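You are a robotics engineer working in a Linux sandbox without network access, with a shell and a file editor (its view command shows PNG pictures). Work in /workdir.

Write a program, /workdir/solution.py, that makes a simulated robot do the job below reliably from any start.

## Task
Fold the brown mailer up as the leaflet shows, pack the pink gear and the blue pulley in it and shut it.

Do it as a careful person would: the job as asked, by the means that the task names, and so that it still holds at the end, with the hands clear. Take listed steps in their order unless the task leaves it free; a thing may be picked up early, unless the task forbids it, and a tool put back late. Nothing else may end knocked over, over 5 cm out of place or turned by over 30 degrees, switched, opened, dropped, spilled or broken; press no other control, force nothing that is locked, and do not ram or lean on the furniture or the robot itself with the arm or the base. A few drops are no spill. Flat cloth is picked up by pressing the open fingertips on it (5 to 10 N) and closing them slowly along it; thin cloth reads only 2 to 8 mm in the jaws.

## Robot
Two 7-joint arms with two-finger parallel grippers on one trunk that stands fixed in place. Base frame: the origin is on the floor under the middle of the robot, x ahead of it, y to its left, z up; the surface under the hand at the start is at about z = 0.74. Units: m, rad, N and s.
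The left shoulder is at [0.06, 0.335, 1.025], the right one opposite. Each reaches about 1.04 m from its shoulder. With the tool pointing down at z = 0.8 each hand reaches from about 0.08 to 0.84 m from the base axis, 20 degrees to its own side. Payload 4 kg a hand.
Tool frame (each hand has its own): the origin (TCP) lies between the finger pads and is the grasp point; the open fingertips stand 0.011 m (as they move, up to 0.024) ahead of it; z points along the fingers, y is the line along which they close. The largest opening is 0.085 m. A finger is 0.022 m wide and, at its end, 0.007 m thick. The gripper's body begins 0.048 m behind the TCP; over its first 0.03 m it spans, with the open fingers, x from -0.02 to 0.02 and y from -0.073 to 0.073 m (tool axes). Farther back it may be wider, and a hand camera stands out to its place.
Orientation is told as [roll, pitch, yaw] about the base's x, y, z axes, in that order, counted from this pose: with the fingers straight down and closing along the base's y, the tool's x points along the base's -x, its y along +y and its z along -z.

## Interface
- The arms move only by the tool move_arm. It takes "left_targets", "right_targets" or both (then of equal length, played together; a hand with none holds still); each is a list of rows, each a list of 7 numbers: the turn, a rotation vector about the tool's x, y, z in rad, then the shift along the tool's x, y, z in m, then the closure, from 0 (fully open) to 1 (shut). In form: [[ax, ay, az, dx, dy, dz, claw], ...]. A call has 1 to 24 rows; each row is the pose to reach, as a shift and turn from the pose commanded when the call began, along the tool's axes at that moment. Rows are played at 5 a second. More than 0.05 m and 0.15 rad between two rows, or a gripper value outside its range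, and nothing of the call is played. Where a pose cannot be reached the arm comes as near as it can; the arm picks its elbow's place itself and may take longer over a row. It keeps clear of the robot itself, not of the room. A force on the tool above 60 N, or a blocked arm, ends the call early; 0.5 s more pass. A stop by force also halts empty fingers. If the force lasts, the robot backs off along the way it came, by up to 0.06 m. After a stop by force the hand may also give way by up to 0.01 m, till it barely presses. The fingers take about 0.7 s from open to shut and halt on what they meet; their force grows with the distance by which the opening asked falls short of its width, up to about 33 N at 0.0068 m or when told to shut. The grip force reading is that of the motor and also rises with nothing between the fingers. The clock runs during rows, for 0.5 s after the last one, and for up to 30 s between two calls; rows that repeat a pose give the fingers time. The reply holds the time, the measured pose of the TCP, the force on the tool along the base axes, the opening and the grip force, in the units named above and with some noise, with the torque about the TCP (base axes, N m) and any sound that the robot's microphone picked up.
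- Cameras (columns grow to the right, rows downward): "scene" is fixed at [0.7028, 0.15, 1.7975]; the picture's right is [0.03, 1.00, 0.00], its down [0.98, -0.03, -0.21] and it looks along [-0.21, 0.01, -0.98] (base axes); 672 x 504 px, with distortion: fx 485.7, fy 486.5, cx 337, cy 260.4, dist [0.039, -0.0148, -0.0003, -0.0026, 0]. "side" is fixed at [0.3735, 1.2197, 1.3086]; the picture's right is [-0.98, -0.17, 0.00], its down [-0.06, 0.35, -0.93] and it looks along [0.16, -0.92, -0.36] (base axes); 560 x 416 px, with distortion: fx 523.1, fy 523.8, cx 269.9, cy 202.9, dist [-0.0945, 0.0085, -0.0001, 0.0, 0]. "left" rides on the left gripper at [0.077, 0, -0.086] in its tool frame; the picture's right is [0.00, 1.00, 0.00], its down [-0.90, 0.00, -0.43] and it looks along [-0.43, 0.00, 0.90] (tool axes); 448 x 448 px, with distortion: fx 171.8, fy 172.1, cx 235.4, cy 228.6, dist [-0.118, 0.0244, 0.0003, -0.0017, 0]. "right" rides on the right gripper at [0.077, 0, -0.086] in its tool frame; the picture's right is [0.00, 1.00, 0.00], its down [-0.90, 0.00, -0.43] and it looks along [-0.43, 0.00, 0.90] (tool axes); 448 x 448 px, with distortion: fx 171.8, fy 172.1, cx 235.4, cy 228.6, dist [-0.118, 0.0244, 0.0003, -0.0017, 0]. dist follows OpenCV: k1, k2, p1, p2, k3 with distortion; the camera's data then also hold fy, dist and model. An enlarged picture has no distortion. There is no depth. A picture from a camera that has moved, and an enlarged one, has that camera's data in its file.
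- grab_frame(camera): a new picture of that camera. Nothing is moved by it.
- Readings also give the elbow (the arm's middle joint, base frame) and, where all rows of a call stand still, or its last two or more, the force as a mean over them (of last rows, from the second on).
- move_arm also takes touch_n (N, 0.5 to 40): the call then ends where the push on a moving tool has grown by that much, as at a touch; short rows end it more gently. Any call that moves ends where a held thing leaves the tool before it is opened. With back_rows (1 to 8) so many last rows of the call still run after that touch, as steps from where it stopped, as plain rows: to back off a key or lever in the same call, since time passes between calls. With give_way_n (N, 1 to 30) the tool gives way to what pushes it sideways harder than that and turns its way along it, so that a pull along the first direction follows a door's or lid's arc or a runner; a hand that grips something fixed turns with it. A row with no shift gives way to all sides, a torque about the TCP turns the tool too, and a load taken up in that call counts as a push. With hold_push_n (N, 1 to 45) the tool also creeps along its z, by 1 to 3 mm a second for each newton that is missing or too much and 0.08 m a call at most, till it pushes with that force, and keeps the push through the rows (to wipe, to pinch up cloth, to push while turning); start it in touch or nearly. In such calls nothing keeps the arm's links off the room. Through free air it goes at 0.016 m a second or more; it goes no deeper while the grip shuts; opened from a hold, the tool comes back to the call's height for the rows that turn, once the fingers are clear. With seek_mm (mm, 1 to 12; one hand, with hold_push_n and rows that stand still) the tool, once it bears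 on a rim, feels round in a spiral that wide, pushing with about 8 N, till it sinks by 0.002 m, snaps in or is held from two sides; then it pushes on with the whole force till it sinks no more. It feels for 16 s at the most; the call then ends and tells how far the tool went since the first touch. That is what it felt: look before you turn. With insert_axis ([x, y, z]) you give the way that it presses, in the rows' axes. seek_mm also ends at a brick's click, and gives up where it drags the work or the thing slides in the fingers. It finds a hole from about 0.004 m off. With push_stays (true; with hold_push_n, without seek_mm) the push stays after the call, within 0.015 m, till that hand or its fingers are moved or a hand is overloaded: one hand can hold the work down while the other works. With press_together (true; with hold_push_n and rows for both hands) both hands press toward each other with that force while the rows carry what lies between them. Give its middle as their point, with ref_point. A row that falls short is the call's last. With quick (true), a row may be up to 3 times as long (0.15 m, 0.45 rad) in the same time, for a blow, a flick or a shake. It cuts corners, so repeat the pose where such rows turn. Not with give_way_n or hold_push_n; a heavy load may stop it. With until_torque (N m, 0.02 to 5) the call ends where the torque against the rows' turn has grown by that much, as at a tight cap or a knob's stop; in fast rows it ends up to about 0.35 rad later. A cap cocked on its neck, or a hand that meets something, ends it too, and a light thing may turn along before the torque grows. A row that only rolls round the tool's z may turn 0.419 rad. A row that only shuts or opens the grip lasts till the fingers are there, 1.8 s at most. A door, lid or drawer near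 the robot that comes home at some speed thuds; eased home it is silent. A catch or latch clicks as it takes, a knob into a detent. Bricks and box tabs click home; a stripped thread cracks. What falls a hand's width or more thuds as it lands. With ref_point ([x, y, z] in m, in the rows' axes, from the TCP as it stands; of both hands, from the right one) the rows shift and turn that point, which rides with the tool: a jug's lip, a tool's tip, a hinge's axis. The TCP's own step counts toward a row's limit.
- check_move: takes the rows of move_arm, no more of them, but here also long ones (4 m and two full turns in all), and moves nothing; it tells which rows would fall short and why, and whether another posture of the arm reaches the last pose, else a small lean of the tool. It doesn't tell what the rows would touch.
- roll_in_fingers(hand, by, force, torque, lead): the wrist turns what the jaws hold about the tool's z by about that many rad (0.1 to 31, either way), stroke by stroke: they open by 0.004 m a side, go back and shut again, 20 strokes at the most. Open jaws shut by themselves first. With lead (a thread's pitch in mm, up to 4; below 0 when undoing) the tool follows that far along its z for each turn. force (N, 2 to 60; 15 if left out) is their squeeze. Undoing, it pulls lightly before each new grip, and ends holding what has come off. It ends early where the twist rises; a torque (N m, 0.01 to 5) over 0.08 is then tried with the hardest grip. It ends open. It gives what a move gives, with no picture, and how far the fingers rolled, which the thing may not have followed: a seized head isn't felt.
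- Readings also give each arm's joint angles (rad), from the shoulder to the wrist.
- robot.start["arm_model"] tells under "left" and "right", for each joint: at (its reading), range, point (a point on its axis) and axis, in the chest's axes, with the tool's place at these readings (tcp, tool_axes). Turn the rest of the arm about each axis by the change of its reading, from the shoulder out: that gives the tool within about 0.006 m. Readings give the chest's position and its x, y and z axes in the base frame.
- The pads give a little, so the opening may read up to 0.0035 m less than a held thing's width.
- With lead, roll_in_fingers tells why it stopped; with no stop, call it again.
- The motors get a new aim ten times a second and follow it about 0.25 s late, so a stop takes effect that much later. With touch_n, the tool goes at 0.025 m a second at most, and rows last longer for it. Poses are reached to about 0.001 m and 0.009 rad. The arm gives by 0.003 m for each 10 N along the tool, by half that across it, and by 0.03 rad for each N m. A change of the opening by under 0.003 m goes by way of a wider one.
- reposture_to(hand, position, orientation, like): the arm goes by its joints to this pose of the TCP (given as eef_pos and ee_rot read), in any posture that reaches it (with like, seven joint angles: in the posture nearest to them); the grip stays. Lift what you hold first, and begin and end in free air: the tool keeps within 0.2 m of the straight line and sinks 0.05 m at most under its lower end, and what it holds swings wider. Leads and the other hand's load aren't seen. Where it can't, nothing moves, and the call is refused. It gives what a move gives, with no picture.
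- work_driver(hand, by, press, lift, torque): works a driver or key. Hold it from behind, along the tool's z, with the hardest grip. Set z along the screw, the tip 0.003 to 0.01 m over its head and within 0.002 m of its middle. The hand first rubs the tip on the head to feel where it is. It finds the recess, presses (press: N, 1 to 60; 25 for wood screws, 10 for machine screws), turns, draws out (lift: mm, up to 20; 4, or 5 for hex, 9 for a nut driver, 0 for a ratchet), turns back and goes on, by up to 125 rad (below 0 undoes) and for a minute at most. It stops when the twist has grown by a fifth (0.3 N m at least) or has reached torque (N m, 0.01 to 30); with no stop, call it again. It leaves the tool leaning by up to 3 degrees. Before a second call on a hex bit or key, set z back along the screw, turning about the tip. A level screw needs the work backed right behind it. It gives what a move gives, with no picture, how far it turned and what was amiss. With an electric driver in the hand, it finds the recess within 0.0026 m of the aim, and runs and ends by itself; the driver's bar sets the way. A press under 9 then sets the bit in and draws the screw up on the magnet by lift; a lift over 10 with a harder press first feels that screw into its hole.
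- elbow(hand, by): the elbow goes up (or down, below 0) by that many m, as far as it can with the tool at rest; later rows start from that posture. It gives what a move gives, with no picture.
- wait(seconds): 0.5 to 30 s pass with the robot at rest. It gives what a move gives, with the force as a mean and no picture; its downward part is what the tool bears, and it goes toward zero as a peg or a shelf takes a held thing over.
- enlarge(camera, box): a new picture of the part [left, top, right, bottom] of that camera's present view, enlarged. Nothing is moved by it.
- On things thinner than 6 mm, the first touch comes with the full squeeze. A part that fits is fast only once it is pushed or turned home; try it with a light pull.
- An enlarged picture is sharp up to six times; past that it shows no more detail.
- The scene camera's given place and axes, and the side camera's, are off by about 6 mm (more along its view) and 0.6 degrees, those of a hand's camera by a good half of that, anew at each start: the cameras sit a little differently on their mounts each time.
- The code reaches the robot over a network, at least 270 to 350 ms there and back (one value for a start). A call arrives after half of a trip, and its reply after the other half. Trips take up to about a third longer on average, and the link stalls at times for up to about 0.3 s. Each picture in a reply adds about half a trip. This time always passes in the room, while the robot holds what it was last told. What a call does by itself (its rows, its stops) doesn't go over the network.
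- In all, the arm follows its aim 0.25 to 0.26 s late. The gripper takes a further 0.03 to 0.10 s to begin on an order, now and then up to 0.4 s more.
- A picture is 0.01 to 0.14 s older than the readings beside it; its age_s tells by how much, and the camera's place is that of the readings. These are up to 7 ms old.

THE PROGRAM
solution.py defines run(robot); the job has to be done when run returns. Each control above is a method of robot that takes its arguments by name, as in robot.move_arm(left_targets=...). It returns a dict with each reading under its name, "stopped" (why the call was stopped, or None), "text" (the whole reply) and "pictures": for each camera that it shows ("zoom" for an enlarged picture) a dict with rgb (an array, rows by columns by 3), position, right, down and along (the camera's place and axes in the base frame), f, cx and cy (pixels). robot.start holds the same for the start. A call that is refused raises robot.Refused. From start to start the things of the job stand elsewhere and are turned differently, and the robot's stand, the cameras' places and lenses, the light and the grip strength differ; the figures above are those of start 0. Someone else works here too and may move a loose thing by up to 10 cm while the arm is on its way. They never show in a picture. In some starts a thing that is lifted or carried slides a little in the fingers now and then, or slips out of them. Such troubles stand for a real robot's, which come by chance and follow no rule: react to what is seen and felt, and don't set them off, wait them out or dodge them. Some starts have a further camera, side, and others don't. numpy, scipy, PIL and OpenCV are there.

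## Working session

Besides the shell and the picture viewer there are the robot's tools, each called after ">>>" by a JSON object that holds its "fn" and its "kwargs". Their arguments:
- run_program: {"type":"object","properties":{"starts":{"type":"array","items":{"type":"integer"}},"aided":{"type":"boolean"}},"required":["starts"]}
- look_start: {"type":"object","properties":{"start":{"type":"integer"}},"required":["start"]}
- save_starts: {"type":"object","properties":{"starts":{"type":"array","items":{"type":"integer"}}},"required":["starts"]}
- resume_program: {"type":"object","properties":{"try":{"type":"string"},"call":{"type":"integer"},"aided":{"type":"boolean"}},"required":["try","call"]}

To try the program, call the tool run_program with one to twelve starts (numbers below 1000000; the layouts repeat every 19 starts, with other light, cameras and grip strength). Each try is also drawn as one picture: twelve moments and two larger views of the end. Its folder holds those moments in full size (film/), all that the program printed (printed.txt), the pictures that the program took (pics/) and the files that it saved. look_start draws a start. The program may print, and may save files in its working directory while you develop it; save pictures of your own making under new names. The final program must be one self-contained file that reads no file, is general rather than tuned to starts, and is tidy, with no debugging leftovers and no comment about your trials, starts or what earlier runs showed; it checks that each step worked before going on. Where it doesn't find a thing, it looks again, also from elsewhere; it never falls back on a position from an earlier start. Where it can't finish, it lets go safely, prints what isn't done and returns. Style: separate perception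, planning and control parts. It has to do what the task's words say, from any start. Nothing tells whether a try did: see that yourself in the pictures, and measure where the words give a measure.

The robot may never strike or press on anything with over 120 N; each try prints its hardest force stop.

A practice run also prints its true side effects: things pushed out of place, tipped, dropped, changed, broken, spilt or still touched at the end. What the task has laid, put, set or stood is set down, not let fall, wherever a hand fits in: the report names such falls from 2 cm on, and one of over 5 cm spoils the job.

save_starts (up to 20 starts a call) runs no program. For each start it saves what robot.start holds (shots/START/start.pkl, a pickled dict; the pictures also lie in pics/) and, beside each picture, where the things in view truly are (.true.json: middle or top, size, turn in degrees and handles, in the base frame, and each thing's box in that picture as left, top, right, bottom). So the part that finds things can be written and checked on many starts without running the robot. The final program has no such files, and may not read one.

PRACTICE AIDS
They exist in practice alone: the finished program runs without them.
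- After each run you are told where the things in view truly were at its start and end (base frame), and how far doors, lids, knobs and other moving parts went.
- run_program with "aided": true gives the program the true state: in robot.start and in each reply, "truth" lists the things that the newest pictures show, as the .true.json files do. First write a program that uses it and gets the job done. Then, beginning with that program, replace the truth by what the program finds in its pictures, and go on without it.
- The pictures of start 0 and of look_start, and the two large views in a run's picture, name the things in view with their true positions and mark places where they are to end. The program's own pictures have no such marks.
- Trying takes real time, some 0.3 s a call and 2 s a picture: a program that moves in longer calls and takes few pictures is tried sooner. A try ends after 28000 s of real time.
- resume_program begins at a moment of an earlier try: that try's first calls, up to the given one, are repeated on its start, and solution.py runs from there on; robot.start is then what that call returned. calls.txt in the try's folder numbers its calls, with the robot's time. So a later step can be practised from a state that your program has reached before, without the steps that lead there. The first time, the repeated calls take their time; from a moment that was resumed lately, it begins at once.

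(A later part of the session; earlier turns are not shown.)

```bash
cd /workdir/my; sed -n 1,300p src/e_job.py
```

```text
# ======================================================================================
# The job
# ======================================================================================

PARTS = {'pink gear': LEFT, 'blue pulley': RIGHT}        # with their places in the mailer
SURE = .5                                                # share of the outline that has to agree
BACK_HELD = 86                                           # keeps the lid's wings off a rising side
SIDE_STAGES = ((0, 0, 0), (50, 0, 0), (50, 45, 5), (90, 83, 96))


def side_folds(s, stage):
    return dict(zip((('outer', s), ('top', s), ('inner', s)), SIDE_STAGES[stage]))


def require(condition, complaint):
    if not condition:
        raise Setback(complaint)


class Job:
    """The steps of the job. Each may be run again after a setback, once the hands have let go."""

    def __init__(self, robot):
        self.arms = Arms(robot)
        self.eyes = Eyes(robot, self.arms)
        self.pose, self.folds = None, {}                 # of the mailer
        self.places = {}                                 # of the parts
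        self.prier = RIGHT                               # the hand that pries the front wall up
        self.grips = {}                                  # hand -> what it holds

    # ---- moving, in the mailer's frame

    def go(self, s, *way, **pace):
        self.go_both({s: way}, **pace)

    def go_both(self, ways, **pace):
        self.arms.move({s: [self.pose * hand for hand in way] for s, way in ways.items()}, **pace)

    def hand(self, s):
        return self.pose.inv() * self.arms.aim[s]

    def force(self, s):
        return self.pose.R.T @ self.arms.force(s)

    def pinch(self, s, hand, reach, what):
        """Bring the open fingers round a panel from `reach` away, and shut them on it."""
        self.go(s, hand.backed(reach))
        self.go(s, hand, step=13)
        require(np.linalg.norm(self.force(s)) < 12, f'the fingers struck the {what}')
        self.grips[s] = what
        self.go(s, hand.opened(0), hand.opened(0))
        require(self.holds(s), f'the fingers missed the {what}')

    def holds(self, s):
        return self.arms.opening(s) > .8

    def release(self, s, w=32, reach=80):
        hand = self.hand(s).opened(w)
        self.go(s, hand, hand)
        self.grips.pop(s, None)
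        self.go(s, hand.backed(reach), step=20)

    def carry_mailer(self, s, goal):
        """Slide the mailer, which this hand holds, to a new pose."""
        grip = self.hand(s)
        self.arms.move({s: [goal * grip]}, 15, 4)
        self.pose = goal

    def let_go(self):
        for s in SIDES:
            if self.grips.get(s) in PARTS:
                self.set_down(s, self.eyes.mat[2])
            elif s in self.grips:
                self.release(s, reach=60)
            else:
                self.arms.move({s: [self.arms.aim[s].backed(60 * (self.height(s) < 230))]}, 15)
        self.stand_by(*SIDES)

    def height(self, s):
        return self.arms.aim[s].t[2] - self.eyes.mat[2]

    def stand_by(self, *sides):
        self.arms.move({s: [self.arms.aim[s].moved(EZ * max(240 - self.height(s), 0)), standing_by(s, self.eyes.mat)]
                        for s in sides})

    # ---- looking

    def locate(self, views):
        """Fit the mailer to the views. Gives how far it is from where it was thought to be."""
        fit = fit_mailer(views, self.pose, self.folds)
        if fit[2] < SURE + .2:
            guess = search_mailer(views, self.pose, self.folds, 150, range(-40, 41, 5))
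            fit = max(fit, fit_mailer(views, guess, self.folds), key=lambda fit: fit[2])
        pose, folds, agreement, _ = fit
        require(agreement > SURE, 'the mailer does not look as expected')
        shift = np.linalg.norm(pose.t - self.pose.t) + 2 * abs(wrap(pose.yaw - self.pose.yaw))
        self.pose, self.folds = pose, folds
        return shift

    def look(self):
        return self.locate(self.eyes.views())

    def which(self, choices):
        """Look which of these states of some creases is so, and take it over."""
        views = self.eyes.views()
        choice = likeliest(views, self.pose, [{**self.folds, **folds} for folds in choices])
        self.folds.update(choices[choice])
        self.locate(views)
        return choice

    def gauge(self, name, angles):
        self.which([{name: angle} for angle in angles])
        return self.folds[name]

    def hover(self, ways):
        """Bring the hands near the mailer, and follow it if it has been moved meanwhile."""
        for moves in range(4):
            self.go_both(ways() if callable(ways) else ways)
            if self.look() < 12:
                return moves
        raise Setback('the mailer does not stay in place')

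    def seek(self, name):
        """Where a part stands on the table: looked for from where the hands are, then from elsewhere."""
        mat = self.eyes.mat
        for lookout in (None, (0, 0), (-70, 160), (170, 160), (-70, -60), (170, -60)):
            if lookout:
                self.stand_by(*SIDES)
                self.arms.move({s: [standing_by(s, mat).moved(vec(lookout[0], s * lookout[1], 0))] for s in SIDES})
            near = self.places.get(name, mat)
            for view in sorted(self.eyes.views(), key=lambda view: np.linalg.norm(view.mount.t - near)):
                place = find_part(view, name, mat[2], near, 600 if lookout or name not in self.places else 150)
                if place is not None:
                    self.places[name] = place
                    return place
        raise Setback(f'the {name} is not to be seen')

    def survey(self):
        self.stand_by(*SIDES)
        for shift in ((0, 0, 0), (-120, 0, 60), (120, 0, 100)):
            self.arms.move({s: [standing_by(s, self.eyes.mat).moved(vec(*shift))] for s in SIDES})
            views = self.eyes.views()
            self.eyes.take_bearings(views)
            guess = search_mailer(views, lying(*self.eyes.mat, 0), {}, 350, range(0, 360, 5))
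            if self.calibrate(views, guess):
                return
        raise Setback('the blank is not to be seen')

    def calibrate(self, views, guess):
        """Fit the cameras' mounts along with the flat blank."""
        pose, _, agreement, errors = fit_mailer(views, guess, {}, calibrate=True)
        if agreement > SURE:
            self.pose = lying(*pose.t[:2], self.eyes.mat[2], pose.yaw)
            self.eyes.errors.update(errors)
        return agreement > SURE

    # ---- the parts

    def pick_up(self, name):
        """Gives the hand that then holds the part, just above the table."""
        mat, place = self.eyes.mat, self.seek(name)
        s = LEFT if place[1] > (mat if not self.folds else self.pose.t)[1] else RIGHT
        for _ in range(4):
            camera = best_camera_side(s, place, self.pose(rim_points(self.folds)[0]), mat)
            above = part_grip(place, camera, PART_SPAN).moved(EZ * 65)
            high = EZ * (175 if np.linalg.norm((above.t - self.arms.aim[s].t)[:2]) > 25 and self.folds else 0)
            self.arms.move({s: [self.arms.aim[s].moved(EZ * max(65 + high[2] - self.height(s), 0)),
                                above.moved(high), above]})
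            before, place = place, self.seek(name)
            if np.linalg.norm(place - before) < 15 and self.height(s) < 100:
                break
        else:
            raise Setback(f'the {name} does not stay in place')
        grip = part_grip(place, camera, PART_SPAN)
        self.arms.move({s: [grip.moved(EZ * 30), grip]}, 12)
        require(self.arms.force(s)[2] < 8, f'the fingers landed on the {name}')
        self.grips[s] = name
        self.arms.move({s: [grip.opened(PART_HOLD)] * 4 + [grip.opened(PART_HOLD).moved(EZ * 12)]}, 8)
        self.check_part(s)
        return s

    def check_part(self, s):
        if self.arms.opening(s) < PART_HOLD + 3:
            raise Setback(f'the {self.grips.pop(s)} is not between the fingers')

    def set_down(self, s, z, w=PART_SPAN):
        """Lower the part that this hand holds onto a surface at height z, and leave it there."""
        hand = self.arms.aim[s]
        hand = hand.moved(EZ * (z + 4 - hand.t[2]))
        self.arms.move({s: [hand.moved(EZ * 10), hand]}, 12)
        self.arms.move({s: [hand.opened(w)] * 3 + [hand.opened(w).moved(EZ * 70)]}, 20)
        self.places[self.grips.pop(s)] = hand.t - 4 * EZ

    def park(self, name):
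        """Take a part round the blank to the far corner of the mat."""
        s = self.pick_up(name)
        hand, goal = self.arms.aim[s], parking_place(s, self.eyes.mat)
        self.arms.move({s: [hand.moved((goal - hand.t) * (1, 1, 0))]}, 25)
        self.check_part(s)
        self.set_down(s, goal[2])
        self.stand_by(s)

    def pack(self, name):
        slot = PARTS[name]
        self.stand_by(*SIDES)
        self.look()
        s = self.pick_up(name)
        hand, grip = self.hand(s), packed_grip(slot, PART_HOLD)
        aside = hand.moved(EX * s * max(190 - s * hand.t[0], 0))
        beside = grip.moved(vec(s * 190, -15, hand.t[2] + 4) - grip.t)
        self.go(s, aside, beside, step=25)
        self.check_part(s)
        self.look()
        self.go(s, grip.moved(vec(s * 150 - grip.t[0], 0, 85)), grip.moved(EZ * 85), step=25)
        self.check_part(s)
        self.go(s, grip.moved(EZ * 12), step=14)
        require(np.linalg.norm(self.force(s)) < 10, f'the {name} struck the mailer')
        self.go(s, grip, step=5)
        self.go(s, *[grip.opened(57)] * 3, grip.opened(57).moved(EZ * 30), step=10)
        self.grips.pop(s)
        self.go(s, grip.opened(57).moved(EZ * 110))
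        require(any(lies_in(view, name, self.pose) for view in self.eyes.views((NAME[s], 'scene'))),
                f'the {name} is not seen in the mailer')
        self.go(s, surveying(s))

    # ---- the blank

    def lay_ready(self):
        """Clear the way, then slide and turn the blank till a hand can get at its front wall."""
        self.look()
        self.prier, goal = prying_pose(self.pose, self.eyes.mat)
        for name in PARTS:
            if in_the_way(self.seek(name), self.pose, goal, self.eyes.mat):
                self.park(name)

        def fingers(pose, spots, z=0):
            return {s: pressing(s, pose(spot) + z * EZ, 20) for s, spot in spots.items()}

        for _ in range(9):
            slide = goal(BLANK_MIDDLE) - self.pose(BLANK_MIDDLE)
            if abs(wrap(goal.yaw - self.pose.yaw)) < 10 and np.linalg.norm(slide) < 30:
                return
            spots, way = next_stroke(self.pose, goal)
            self.arms.move({s: [hand] for s, hand in fingers(self.pose, spots, 70).items()})
            if self.look() > 12:
                continue
            touch = fingers(self.pose, spots)
            self.arms.move({s: [hand.moved(EZ * 15)] for s, hand in touch.items()})
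            self.arms.bear(touch, 8 * EZ)
            sunk = {s: self.arms.aim[s].t - touch[s].t for s in SIDES}
            self.arms.move({s: [fingers(pose, spots)[s].moved(sunk[s]) for pose in way] for s in SIDES}, 14)
            self.arms.move({s: [fingers(way[-1], spots, z)[s] for z in (5, 70)] for s in SIDES}, 25)
            self.pose = way[len(way) * 3 // 4]
            self.look()
        raise Setback('the blank does not follow the fingers')

    def lift_front_wall(self):
        """One hand holds the floor down while the other pries the front wall up and pushes it over."""
        s = self.prier

        def holder(z):
            return self.pose.inv() * pressing(-s, self.pose((s * 27, 16, z)), 25, 262)

        def above():
            return {s: [prying(s, -135, 110)], -s: [holder(90)]}

        if self.folds:
            self.go_both(above())
            self.gauge('front', (0, 10, 20, 35, 50, 70, 88))
        else:
            views = self.eyes.views()
            if not self.hover(above):
                self.calibrate(views + self.eyes.views(), self.pose)
        angle = self.folds.setdefault('front', 0)
        if angle > 45:
            return
        self.go_both({s: [prying(s, -122, 40), prying(s, -122, 8)], -s: [holder(15)]})
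        self.arms.bear({-s: self.pose * holder(CARD)}, self.pose.R @ (0, 4, 28))
        floor = self.feel_mat(s)
        if angle < 5:
            self.pry(s, floor, 0, 30, 14)
            self.go(s, prying(s, -120, 28), prying(s, -120, 6), step=10)
            angle = 8
        self.pry(s, floor, angle, max(42, angle + 10), 10)
        self.go(s, prying(s, -75, 36, 20), *[on_front(s, a) for a in range(70, 121, 10)], step=6)
        self.arms.wait(1)
        self.go(s, *[on_front(s, a) for a in (100, 80)], on_front(s, 62, 10), step=12)
        self.go_both({s: [on_front(s, 62, 10).backed(90)], -s: [holder(8), holder(90)]}, step=20)
        require(self.gauge('front', (0, 20, 35, 50, 65, 80)) > 45, 'the front wall does not stay up')

    def feel_mat(self, s):
        """The height at which the prying finger grazes the mat."""
        for z in (-2, -4.5, -7):
            self.go(s, prying(s, -120, z), step=3)
            if self.force(s)[2] > 3:
                return self.pose.inv()(self.arms.measured(s).t)[2]
        raise Setback('the finger does not reach the mat')

    def pry(self, s, floor, start, end, force):
        """Press the finger against the front wall's edge and lift that by friction."""
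```

```bash
cd /workdir/my; sed -n 300,560p src/e_job.py
```

```text
        """Press the finger against the front wall's edge and lift that by friction."""
        y, depth = front_edge(start, 0)
        self.go(s, prying(s, -120, floor - .3), step=4)
        press = .61 * force
        for _ in range(4):
            self.go(s, prying(s, y + press, floor - .3), step=3)
            lack = force + self.force(s)[1]
            if abs(lack) < 2:
                break
            press += .55 * lack
        else:
            raise Setback('the finger does not find the front wall')
        tilt = .7 * (start > 0)
        self.go(s, *[prying(s, *front_edge(a, press), (a - start) * tilt, depth).moved(EZ * (floor - .3))
                     for a in np.linspace(start, end, 10)[1:]])
        require(self.force(s)[1] < -3, 'the front wall slipped off the finger')

    def stand_front_wall(self):
        """Bend the front wall so far over that it springs back to upright, and keep hold of it."""
        s = -self.prier
        self.stand_by(-s)
        self.hover(lambda: {s: [front_grip(s, self.folds['front'], 36).backed(75)]})
        angle = self.folds['front']
        self.pinch(s, front_grip(s, angle, 36), 60, 'front wall')
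        if angle < 83:
            self.go(s, *[front_grip(s, a).moved(-EZ) for a in np.linspace(angle, 157, 10)], spin=5)
            self.folds.update({('front ear', k): -15 for k in SIDES})
            self.arms.wait(3)
        self.go(s, *[front_grip(s, a).moved(-EZ) for a in np.linspace(self.grip_angle(s), 88, 6)], spin=6)
        self.folds['front'] = 88
        require(self.holds(s), 'the front wall slipped out of the fingers')

    def grip_angle(self, s):
        _, y, z = self.hand(s).R[:, 2]
        return np.degrees(np.arctan2(-z, y))

    def raise_back_wall(self):
        """Tip the mailer by its front wall, so that the other hand can take the back wall and turn it up."""
        s = -self.prier
        if self.folds.get('back', 0) > 45:
            return self.steady_back_wall(-s)
        if s not in self.grips:
            self.stand_front_wall()
        grip, angle = self.hand(s), wrap(SQUARE - self.pose.yaw)
        self.arms.move({s: [turned(self.pose, a) * grip for a in np.linspace(0, angle, 12)[1:]]}, 15, 5)
        self.pose = turned(self.pose, angle)
        self.go(-s, surveying(-s))
        self.look()
        grip = self.hand(s)

        def tipped(roll):
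            return rolled(-s, roll, 130) * crease('front', -roll / 3) * grip

        rolls = (13, 10, 7, 4, 2, 0)
        beside = rolled(-s, 16, 130) * back_grip(-s, 0, 40).backed(2)
        self.go_both({s: [tipped(r) for r in (6, 12, 16)], -s: [beside.backed(110).moved(EZ * 40)]}, spin=6)
        self.pinch(-s, beside, 65, 'back wall')
        self.go_both({s: [tipped(r) for r in rolls],
                      -s: [rolled(-s, r, 130) * back_grip(-s, (16 - r) * 4) for r in rolls]}, spin=4)
        self.go(-s, back_grip(-s, 75), back_grip(-s, 85), spin=5)
        self.folds['back'] = 60
        self.release(s, reach=60)
        self.go(s, surveying(s))
        self.go(-s, *[back_grip(-s, a) for a in (100, 110, 120, 130)], spin=4)
        self.arms.wait(3)
        self.go(-s, *[back_grip(-s, a) for a in (118, 102, BACK_HELD)], spin=5)
        self.folds['back'] = BACK_HELD
        require(self.holds(-s), 'the back wall slipped out of the fingers')
        self.look()

    # ---- the sides

    def steady_back_wall(self, s):
        if s not in self.grips:
            self.go_both({k: [surveying(k)] for k in SIDES})
            angle = self.gauge('back', (45, 60, 75, 88))
            self.go(s, back_grip(s, angle, 36).backed(110).moved(EZ * 30))
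            self.pinch(s, back_grip(s, angle, 36), 90, 'back wall')
            self.go(s, back_grip(s, BACK_HELD), spin=3)
            self.folds['back'] = BACK_HELD

    def steady_side_wall(self, s):
        if s not in self.grips:
            self.hover({s: [side_grip(s, 34, 110)]})
            self.pinch(s, side_grip(s, 34), 60, 'side wall')
            self.go(s, self.hand(s).moved(-1.5 * EZ))
        if -s in self.grips:
            self.release(-s, 36, 90)

    def fold_side(self, s):
        """Ears in, wall up, wall rolled over the ears; the other hand holds the mailer."""
        (self.steady_back_wall if s != self.prier else self.steady_side_wall)(-s)
        self.go(s, surveying(s))
        self.carry_mailer(-s, working_pose(self.eyes.mat))
        self.go(s, surveying(s))
        stage = self.which([side_folds(s, stage) for stage in range(4)])
        if stage < 1:
            self.fold_ear(s, 'front', 145)
            self.fold_ear(s, 'back', 150)
            self.go(s, surveying(s))
            ears = [{('front ear', s): a, ('back ear', s): b} for a in (80, 0) for b in (80, 0)]
            require(self.which(ears) == 0, 'an ear does not stay folded')
            self.raise_side(s)
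        if stage < 2:
            self.bend_top(s)
        if stage < 3:
            self.roll_in(s)

    def fold_ear(self, s, wall, top):
        def finger(angle, gap=0):
            return on_ear(s, wall, self.folds[wall], angle, gap)

        near = finger(min(self.folds.get((wall + ' ear', s), 0), 0), 12)
        self.go(s, near.backed(75), near)
        self.go(s, *map(finger, range(0, 106, 15)), step=10)
        self.go(s, finger(125), finger(top), step=4)
        self.arms.wait(3)
        away = finger(105).moved(EX * s * 25)
        self.go(s, finger(125), finger(105), away, away.backed(70), step=15)
        self.folds[wall + ' ear', s] = 80

    def raise_side(self, s):
        edge = 130 if s != self.prier else 90
        grip = self.hand(-s)

        def tipped(share):
            return rolled(s, share * 3450 / (215 + edge), edge)

        beside = tipped(1) * inner_grip(s, 0, 10, 44)
        self.go_both({-s: [tipped(1) * grip], s: [beside.backed(90)]})
        self.pinch(s, beside, 90, 'side wall')
        self.go_both({-s: [tipped(.5) * grip, grip],
                      s: [tipped(.5) * inner_grip(s, 10, 10), inner_grip(s, 22, 8)]}, spin=4)
        self.go(s, *[inner_grip(s, a, 4 * (a < 80)) for a in (32, 42, 52, 62, 72, 82, 91)], spin=5)
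        self.folds.update(side_folds(s, 1))
        self.arms.wait(3)
        require(self.holds(s), 'the side wall slipped out of the fingers')
        self.go(s, *[inner_grip(s, a) for a in (80, 66, 52)])
        self.release(s, 30)
        self.look()

    def bend_top(self, s):
        """Give the top of the side wall a set, so that it turns over there and not lower down."""
        angle = self.folds['outer', s] - 2
        self.go(s, on_inner(s, angle, 0, 22, 70).backed(70), on_inner(s, angle, 0, 16, 70))
        self.go(s, *[on_inner(s, a, 0, 0, lean) for a, lean in ((60, 66), (75, 60), (90, 55))], step=12)
        self.go(s, *[on_inner(s, 90, bend) for bend in (15, 30, 45, 60, 75, 88)], step=8)
        self.arms.wait(3)
        away = on_inner(s, 55, 55, 6)
        self.go(s, on_inner(s, 90, 60), on_inner(s, 75, 55), away, away.moved(EX * s * 70), step=15)
        self.folds.update(side_folds(s, 2))
        self.go(s, beside_wall(s, 215, 50, 62, 72))
        self.look()

    def roll_in(self, s):
        """Squeeze the inner wall down against the outer one till its tabs click into the floor."""
        clicks = self.arms.clicks
        self.go(s, beside_wall(s, 215, 50, 62, 72), beside_wall(s, 170, 20, 62, 72))
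        self.go(s, beside_wall(s, 128, 24, 62, 72), beside_wall(s, 105, 30, 60, 72), step=10)
        self.go(s, over_ridge(s, 150, 44), over_ridge(s, 180, 42), over_ridge(s, 210, 41), step=6, spin=4)
        self.go(s, *[beside_wall(s, 91, 27.7 - w / 20, 0, w) for w in (34, 26, 20, 15, 11)], step=2, spin=4)
        self.go(s, beside_wall(s, 89.5, 27, 0, 7.5), beside_wall(s, 89.5, 17, 0, 7.5), step=2)
        self.go(s, beside_wall(s, 95, 20, 0, 20), step=3)
        self.go(s, beside_wall(s, 95, 130, 0, 20), surveying(s))
        stage = self.which([side_folds(s, stage) for stage in range(4)])
        require(stage == 3 and (self.arms.clicks > clicks or self.arms.clicks), 'the side wall has not caught')

    def pack_part(self, name):
        for s in list(self.grips):
            self.release(s, 30, 100)
        self.pack(name)

    # ---- the lid

    def fold_wing(self, s):
        self.go(s, on_wing(s, 0, 14).backed(80))
        self.go(s, on_wing(s, 0, 14), step=20)
        self.go(s, *[on_wing(s, a) for a in range(0, 136, 15)], step=10)
        self.go(s, on_wing(s, 150), on_wing(s, 165), step=5)
        self.arms.wait(3)
        self.go(s, on_wing(s, 140), on_wing(s, 115), on_wing(s, 95, 5), on_wing(s, 95, 5).backed(50), step=15)
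        self.folds['wing', s] = 87

    def shut_lid(self):
        s = RIGHT if self.eyes.mat[1] > 0 else LEFT      # the hand that leads the lid
        self.hover({-s: [surveying(-s), lid_grip(-s, 36).backed(110)], s: [surveying(s)]})
        self.pinch(-s, lid_grip(-s, 36), 100, 'lid')
        self.fold_wing(s)
        self.go(s, over_wing(s, 90, 24, 7).backed(45))
        self.go(s, over_wing(s, 90, 24, 7), step=10)
        self.grips[s] = 'wing'
        self.go(s, over_wing(s, 95, 23), over_wing(s, 120, 22), over_wing(s, 145, 20),
                wing_grip(s, 0, 12), wing_grip(s), wing_grip(s), spin=4)
        self.folds['wing', s] = 175
        require(self.arms.opening(s) > 3.5, 'the fingers missed the wing')
        self.release(-s, 36, 90)
        self.fold_wing(-s)
        self.go(-s, surveying(-s).moved(vec(-s * 80, 60, 90)))
        place = working_pose(self.eyes.mat)
        self.carry_mailer(s, lying(place.t[0], s * 60, place.t[2], SQUARE))
        self.go(-s, on_tuck(-s, 0, 0, 20).backed(70))
        self.look()
        grip = lid_frame().inv() * self.hand(s)
        self.go(-s, on_tuck(-s, 0, 0, 20))
        self.go(-s, *[on_tuck(-s, 0, a) for a in range(0, 121, 15)], step=8)
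        self.arms.wait(2)
        angles = (10, 20, 30, 40, 50, 55, 60, 63, 67)
        self.go_both({-s: [on_tuck(-s, a, 120) for a in angles], s: [lid_frame(a) * grip for a in angles]},
                     step=8, spin=4)
        self.folds.update({'lid': 67, 'tuck': 100, ('wing', s): 90})
        away = on_tuck(-s, 67, 100, 12)
        self.go(-s, on_tuck(-s, 67, 105, 3), away, away.moved(EZ * 55), on_lid(-s, 67, 20), step=12)
        self.go(-s, on_lid(-s, 67), step=6)
        self.release(s, 14, 30)
        self.go(s, self.hand(s).backed(40).moved(EZ * 40), surveying(s))
        self.look()
        self.go(-s, *[on_lid(-s, a) for a in (75, 82, 88, 92, 96)], step=4)
        self.arms.wait(3)
        self.go(-s, on_lid(-s, 90, 60), step=10)
        self.go(-s, surveying(-s))
        self.folds['tuck'] = 90
        require(self.gauge('lid', (60, 75, 90)) > 82, 'the lid does not stay shut')

    def steps(self):
        return [('find the blank', self.survey),
                ('lay the blank ready', self.lay_ready),
                ('lift the front wall', self.lift_front_wall),
                ('stand the front and back walls up', self.raise_back_wall),
                ('fold the first side', lambda: self.fold_side(-self.prier)),
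                ('fold the second side', lambda: self.fold_side(self.prier)),
                *[(f'pack the {name}', lambda name=name: self.pack_part(name)) for name in PARTS],
                ('shut the lid', self.shut_lid)]

    def attempt(self, what, step, tries=3):
        for _ in range(tries):
            try:
                step()
                return True
            except Setback as setback:
                print(f'Setback while trying to {what}: {setback}.')
                self.withdraw()
        return False

    def withdraw(self):
        for _ in range(3):
            try:
                return self.let_go()
            except Setback as setback:
                print(f'Setback while letting go: {setback}.')


def run(robot):
    job = Job(robot)
    steps = job.steps()
    while steps and job.attempt(*steps[0]):
        steps.pop(0)
    job.withdraw()
    print('Not done: ' + ', '.join(what for what, _ in steps) + '.' if steps else 'The mailer is packed and shut.')
```

```bash
cd /workdir/my; cat src/b_perception.py; cat lg.sh
```

```text
# ======================================================================================
# Perception
# ======================================================================================

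CELL = 4.0                                               # of the maps of the table
MAP_X, MAP_Y = np.arange(0, 1200, CELL), np.arange(-640, 640, CELL)
MOUNT_ERROR = {'scene': vec(6, 6, 9, .6, .6, .6), 'left': vec(3.5, 3.5, 4, .35, .35, .35),
               'right': vec(3.5, 3.5, 4, .35, .35, .35)}


def robot_spheres(hand, elbow, side):
    """Spheres (x, y, z, radius) that cover an arm, given its hand's pose and its elbow."""
    w = hand.w
    local = [(0, 0, -88, 32), (0, 0, -125, 44), (0, 0, -175, 52), (0, 0, -230, 52), (0, 0, -285, 55),
             (92, 0, -122, 28)]
    for k in SIDES:
        local += [(0, k * (w / 2 + 4), -8, 14), (0, k * (w / 2 + 7), -28, 15), (0, k * (w / 2 + 19), -50, 20),
                  (0, k * (w / 4 + 10), -62, 21), (0, k * (w * .3 + 32), -76, 22), (0, k * 45, -105, 26),
                  (65, k * 22, -182, 38)]
    local = np.array(local)
    spheres = [np.column_stack([hand(local[:, :3]), local[:, 3]])]
    for a, b in ((hand((0, 0, -333)), elbow), (elbow, vec(60, -335 * side, 1025))):
        spheres.append(np.column_stack([np.linspace(a, b, 9), np.full(9, 60)]))
    return np.vstack(spheres)


class View:
    """One picture with its camera and with the parts of the robot that may hide things in it."""

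    def __init__(self, camera, picture, spheres, error, mat):
        self.camera, self.picture, self.error = camera, picture, error
        axes = np.column_stack([picture[key] for key in ('right', 'down', 'along')])
        self.mount = Frame(axes, np.asarray(picture['position']) * 1000)
        self.clear = self.unhidden(spheres)
        self.classify(mat)

    def pose(self, error=None):
        error = self.error if error is None else error
        return self.mount * Frame(Rotation.from_rotvec(np.radians(error[3:])).as_matrix(), error[:3])

    def project(self, points, error=None):
        p = self.pose(error).inv()(points)
        depth = np.maximum(p[..., 2], 1)
        x, y = np.clip(p[..., 0] / depth, -3, 3), np.clip(p[..., 1] / depth, -3, 3)
        k1, k2, p1, p2, k3 = self.picture.get('dist', np.zeros(5))
        r2 = x * x + y * y
        gain = 1 + r2 * (k1 + r2 * (k2 + r2 * k3))
        x, y = x * gain + 2 * p1 * x * y + p2 * (r2 + 2 * x * x), y * gain + 2 * p2 * x * y + p1 * (r2 + 2 * y * y)
        c = self.picture
        return np.stack([c['cx'] + c['f'] * x, c['cy'] + c.get('fy', c['f']) * y], -1)

    def unhidden(self, spheres):
        """1 at the pixels that none of the spheres covers, 0 at the others and at the border."""
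        c = self.picture
        rows, columns = c['rgb'].shape[:2]
        pixels = np.stack(np.meshgrid(np.arange(1.5, columns, 4), np.arange(1.5, rows, 4)), -1)
        matrix = np.array([[c['f'], 0, c['cx']], [0, c.get('fy', c['f']), c['cy']], [0, 0, 1]])
        rays = np.insert(cv2.undistortPoints(pixels.reshape(-1, 1, 2), matrix, c.get('dist'))[:, 0], 2, 1, axis=1)
        centres = self.pose().inv()(spheres[:, :3])
        grazing = (centres ** 2).sum(1) - spheres[:, 3] ** 2
        reach = rays @ centres[grazing > 0].T / np.linalg.norm(rays, axis=1, keepdims=True)
        clear = (reach < np.sqrt(grazing[grazing > 0])).all(1).reshape(pixels.shape[:2])
        return np.pad(cv2.resize(clear.astype(np.float32), (columns, rows))[3:-3, 3:-3], 3)

    def shows(self, points):
        """Which points are within the picture and not behind the robot."""
        return self.sample(self.clear, self.project(points[None]))[0] > .5

    def sample(self, image, uv):
        uv = uv.astype(np.float32)
        return cv2.remap(image, uv[..., 0], uv[..., 1], cv2.INTER_LINEAR, borderMode=cv2.BORDER_REPLICATE)

    def classify(self, mat):
        """Tell card, gear and pulley by their colours, taking the mat around this point as grey."""
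        rgb = cv2.GaussianBlur(self.picture['rgb'].astype(np.float32), (0, 0), 0.7)
        red, green, blue = np.moveaxis(np.log(rgb + 4), 2, 0)
        warmth, greenness = red - blue, green - (red + blue) / 2
        x, y = np.meshgrid(np.linspace(-190, 190, 45), np.linspace(-300, 300, 63))
        uv = self.project(mat + np.stack([x, y, 0 * x], -1))
        warm, tint = self.sample(warmth, uv), self.sample(greenness, uv)
        grey = (self.sample(self.clear, uv) > .5) & (abs(warm - .09) < .27) & (abs(tint - .04) < .06)
        cast = (np.percentile(warm[grey], 35), np.median(tint[grey])) if grey.sum() > 30 else (.09, .04)
        warmth, greenness = warmth - cast[0], greenness - cast[1]
        self.part = {'pink gear': (greenness < -.22) & (warmth > .15),
                     'blue pulley': (warmth < -.55) & (greenness > -.2)}
        glare = np.clip((rgb[..., 0] - 240) / 12, 0, 1)
        self.card = np.clip(warmth / (.5 - .28 * glare), 0, 1).astype(np.float32)
        self.card[self.part['pink gear']] = 0
        self.mat = mat

    def on_table(self, points):
        """Where the lines of sight through these points meet the table."""
        eye = self.pose().t
        rays = points - eye
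        return eye + rays * ((self.mat[2] - eye[2]) / np.minimum(rays[:, 2:], -5))

    def table_map(self, image, z):
        """An image laid out on the plane at this height, and where that plane is in sight."""
        x, y = np.meshgrid(MAP_X, MAP_Y, indexing='ij')
        uv = self.project(np.stack([x, y, np.full_like(x, z)], -1))
        return self.sample(image.astype(np.float32), uv), self.sample(self.clear, uv) > .5

    def card_map(self, z):
        """+1 where the table is seen to be brown, -1 where it is seen not to be, 0 where it is hidden."""
        card, seen = self.table_map(self.card, z)
        return ((2 * card - 1) * seen).astype(np.float32)


def make_rim():
    """name -> (points on the panel's outline, on its two faces; their directions along the outline)"""
    rim = {}
    for name, (*_, outline) in PANELS.items():
        corners = np.column_stack([outline, np.zeros(len(outline))])
        points, directions = [], []
        for a, b in zip(corners, np.roll(corners, -1, 0)):
            count = int(np.linalg.norm(b - a) / 7)
            points += [a + (b - a) * (i + 1) / (count + 1) for i in range(count)]
            directions += [unit(b - a)] * count
        rim[name] = np.stack([points, points + CARD * EZ]), np.array(directions)
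    return rim


RIM = make_rim()


def rim_points(folds):
    frames = panel_frames(folds)
    return np.concatenate([frames[name](points) for name, (points, _) in RIM.items()], 1)


def draw_mailer(folds, to_pixels, shape):
    """The mailer's silhouette; `to_pixels` takes points from its frame into the image."""
    mask = np.zeros(shape, np.uint8)
    for name, frame in panel_frames(folds).items():
        outline = np.array(PANELS[name][3])
        for z in (0, CARD / 2, CARD):
            corners = frame(np.column_stack([outline, np.full(len(outline), z)]))
            points = np.linspace(corners, np.roll(corners, -1, 0), 4, endpoint=False, axis=1).reshape(-1, 3)
            cv2.fillPoly(mask, [np.round(to_pixels(points) * 16).astype(np.int32)], 1, shift=4)
    return mask


def match_outline(view, pose, folds, reach):
    """Pair the points of the expected silhouette with the edge of the card, up to `reach` mm away.

    Gives the points' indices (face, number), their normals in the picture, the edges and how many
    points were in sight.
    """
    frames = panel_frames(folds)
    points = pose(rim_points(folds))
    directions = np.concatenate([d @ (pose.R @ frames[name].R).T for name, (_, d) in RIM.items()])
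    uv = view.project(points)
    tangent = view.project(points[0] + directions) - uv[0]
    normal = tangent[:, ::-1] * (1, -1) / (np.linalg.norm(tangent, axis=1, keepdims=True) + 1e-9)
    mask = draw_mailer(folds, lambda p: view.project(pose(p)), view.card.shape).astype(np.float32)

    def covered(centres, steps):
        return view.sample(mask, centres[:, None] + normal[:, None] * np.array(steps)[:, None]).mean(1)

    middle = uv.mean(0)
    normal[covered(middle, (3, 5)) > covered(middle, (-3, -5))] *= -1
    face = (((uv[1] - uv[0]) * normal).sum(1) > 0).astype(int)
    number = np.arange(len(face))
    uv, points = uv[face, number], points[face, number]
    over_mat = (abs(view.on_table(points) - view.mat)[:, :2] < MAT_SIZE / 2 - 8).all(1)
    on_rim = (covered(uv, (2, 4, 6)) < .15) & (covered(uv, (-2, -4)) > .9) & view.shows(points) & over_mat
    face, number, uv, normal, points = (a[on_rim] for a in (face, number, uv, normal, points))
    if not len(uv):
        return (face, number), normal, uv, 0

    span = np.maximum(reach * view.picture['f'] / np.linalg.norm(points - view.mount.t, axis=1), 2.5)
    steps = np.arange(-np.ceil(span.max()) - 4, np.ceil(span.max()) + 4.1, .5)
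    profile = view.sample(view.card, uv[:, None] + normal[:, None] * steps[:, None])
    inside = (profile[:, :-14] + profile[:, 2:-12] + profile[:, 4:-10]) / 3
    outside = (profile[:, 10:-4] + profile[:, 12:-2] + profile[:, 14:]) / 3
    place = steps[7:-7]
    fall = inside - outside + .5 * (profile[:, 6:-8] - profile[:, 8:-6])
    fall = np.where(abs(place) <= span[:, None], fall - .25 * abs(place) / span[:, None], -1)
    row, best = np.arange(len(uv)), fall.argmax(1)
    high, low = inside[row, best], outside[row, best]
    window = profile[row[:, None], best[:, None] + np.arange(3, 12)]
    share = np.clip((window - low[:, None]) / np.maximum(high - low, .1)[:, None], 0, 1)
    edge = uv + normal * (place[best] + (share.sum(1) - 4.5) * .5)[:, None]
    found = (high - low > .4) & (low < .4)
    return (face[found], number[found]), normal[found], edge[found], len(uv)


def fit_mailer(views, pose, folds, calibrate=False, reaches=(18, 10, 5, 4)):
    """Fit the mailer's outline to the views, starting from this pose and these folds.

    The folded creases are fitted too, but for those that a finished side holds fast; with
    `calibrate`, so are the errors of the cameras' mounts. Gives the pose, the folds, the share of
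    the outline in sight that agrees with the pictures, and those errors.
    """
    fast = {(part, s) for s in SIDES if folds.get(('inner', s), 0) > 80
            for part in ('outer', 'top', 'inner', 'front ear', 'back ear')}
    loose = [name for name, angle in folds.items() if angle and name not in fast]
    cameras = sorted({view.camera for view in views}) if calibrate else []
    spread = np.concatenate([(100, 100, 1 if calibrate else 1e-3, 30, .7), [6] * len(loose),
                             *[MOUNT_ERROR[camera] for camera in cameras]])

    def unpack(x):
        x = x * spread
        angles = {**folds, **{name: folds[name] + d for name, d in zip(loose, x[5:])}}
        errors = dict(zip(cameras, x[5 + len(loose):].reshape(-1, 6)))
        return lying(*(pose.t + x[:3]), pose.yaw + x[3]), angles, errors, x[4]

    def misses(x, pairs):
        at, angles, errors, blur = unpack(x)
        points = at(rim_points(angles))
        return np.concatenate([((view.project(points[index], errors.get(view.camera)) - edge) * normal).sum(1) + blur
                               for view, (index, normal, edge, _) in zip(views, pairs)])

    x, agreement = np.zeros(len(spread)), 0
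    for reach in reaches:
        at, angles, errors, _ = unpack(x)
        for view in views:
            view.error = errors.get(view.camera, view.error)
        pairs = [match_outline(view, at, angles, reach) for view in views]
        if sum(len(pair[2]) for pair in pairs) < 15:
            return pose, folds, 0, {}
        for _ in range(2):
            weight = 1 / np.hypot(1, misses(x, pairs) / (reach / 4)) / 1.5
            x = least_squares(lambda x: np.concatenate([misses(x, pairs) * weight, x]), x, max_nfev=4).x
        agreement = (abs(misses(x, pairs)) < 2).sum() / sum(pair[3] for pair in pairs)
    at, angles, errors, _ = unpack(x)
    return at, angles, agreement, errors


def outline_template(mask, inner, outer):
    """Weights that sum to +1 over a mask, or over a band inside it, and to -1 over a band around it."""
    def grown(cells):
        kernel = cv2.getStructuringElement(cv2.MORPH_ELLIPSE, (2 * abs(cells) + 1,) * 2)
        return (cv2.dilate if cells > 0 else cv2.erode)(mask, kernel).astype(np.float32)

    within, around = mask - grown(-inner), grown(outer) - mask
    return within / max(within.sum(), 1) - around / max(around.sum(), 1)


def slide(table, template):
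    """The template's response with its middle at each cell of the map."""
    rows, columns = np.array(template.shape) // 2
    table = cv2.copyMakeBorder(table, rows, rows, columns, columns, cv2.BORDER_CONSTANT)
    return cv2.matchTemplate(table, template, cv2.TM_CCORR)


def peak(score, near, radius):
    x, y = np.meshgrid(MAP_X, MAP_Y, indexing='ij')
    score = np.where(np.hypot(x - near[0], y - near[1]) < radius, score, -9)
    i, j = np.unravel_index(score.argmax(), score.shape)
    return score[i, j], MAP_X[i], MAP_Y[j]


def find_mat(views, near):
    """The middle of the mat: grey, with the wooden table all around it."""
    mask = np.pad(np.ones((MAT_SIZE / CELL).astype(int) | 1, np.uint8), 4)
    score = sum(slide(view.card_map(near[2]), -outline_template(mask, 6, 3)) for view in views)
    _, x, y = peak(score, near, 400)
    return vec(x, y, near[2])


def search_mailer(views, near, folds, radius, turns):
    """The likeliest pose of the mailer within this radius of `near` and turned by one of `turns`."""
    size = 151
    tables = [view.card_map(near.t[2]) for view in views]
    best = (-np.inf, near)
    for spin in turns:
        pose, score = lying(*near.t, near.yaw + spin), 0
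        for view, table in zip(views, tables):
            mask = draw_mailer(folds, lambda p: (view.on_table(pose(p)) - near.t)[:, 1::-1] / CELL + size // 2,
                               (size, size))
            score = score + slide(table, outline_template(mask, 10, 6))
        value, x, y = peak(score, near.t, radius)
        if value > best[0]:
            best = (value, lying(x, y, near.t[2], pose.yaw))
    return best[1]


def likeliest(views, pose, choices):
    """The index of the folds among `choices` whose silhouette suits the views best."""
    scores = np.zeros(len(choices))
    for view in views:
        pixel = np.linalg.norm(pose.t - view.mount.t) / view.picture['f']
        evidence = (2 * view.card - 1) * view.clear * pixel ** 2
        for i, folds in enumerate(choices):
            scores[i] += (draw_mailer(folds, lambda p: view.project(pose(p)), evidence.shape) * evidence).sum()
    return int(scores.argmax())


def find_part(view, name, z, near, radius):
    """The middle of the gear or the pulley, standing at height z near this point, or None."""
    colour, seen = view.table_map(view.part[name], z + PART_HEIGHT / 2)
    blobs, _ = cv2.findContours(((colour > .5) & seen).astype(np.uint8), cv2.RETR_EXTERNAL, cv2.CHAIN_APPROX_NONE)
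    found = []
    for blob in blobs:
        hull = cv2.convexHull(blob)
        moments = cv2.moments(hull)
        width = (2 * np.sqrt(moments['m00'] / np.pi) + 1) * CELL
        length = (2 * cv2.minEnclosingCircle(hull)[1] + 1) * CELL
        if .8 * PART_WIDTH < width < 1.45 * PART_WIDTH and length < 1.35 * width:
            at = vec(MAP_X[0] + moments['m01'] / moments['m00'] * CELL,
                     MAP_Y[0] + moments['m10'] / moments['m00'] * CELL, z)
            if np.linalg.norm((at - near)[:2]) < radius:
                found.append((abs(width - 1.1 * PART_WIDTH), at))
    return min(found, key=lambda pair: pair[0])[1] if found else None


def lies_in(view, name, pose):
    """Whether a good share of the gear or the pulley shows within the mailer's walls."""
    x, y = np.meshgrid(np.arange(-75, 76, 2), np.arange(-48, 49, 2))
    uv = view.project(pose(np.stack([x, y, np.full(x.shape, PART_HEIGHT)], -1)))
    return 4 * view.sample(view.part[name] * view.clear, uv).sum() > .25 * PART_WIDTH ** 2


class Eyes:
    """Takes pictures and keeps what is known about the mat and the cameras' mounts."""

    def __init__(self, robot, arms):
        self.robot, self.arms = robot, arms
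        self.mat = vec(550, 0, 740)
        self.errors = {camera: np.zeros(6) for camera in MOUNT_ERROR}

    def views(self, cameras=('scene', 'left', 'right')):
        pictures = {camera: self.robot.grab_frame(camera=camera)['pictures'][camera] for camera in cameras}
        spheres = np.vstack([robot_spheres(self.arms.measured(s), self.arms.elbow(s), s) for s in SIDES])
        return [View(camera, picture, spheres, self.errors[camera], self.mat) for camera, picture in pictures.items()]

    def take_bearings(self, views):
        for _ in range(2):
            self.mat = find_mat(views, self.mat)
            for view in views:
                view.classify(self.mat)


#!/bin/bash
# lg.sh [run] [from-stage-regex]
d=$(ls -d /workdir/runs/${1:-*}* | tail -1); if [ -n "$2" ]; then sed -n "/^== $2/,/^== ${3:-ZZ}/p" $d/log.txt; else cat $d/log.txt; fi
```

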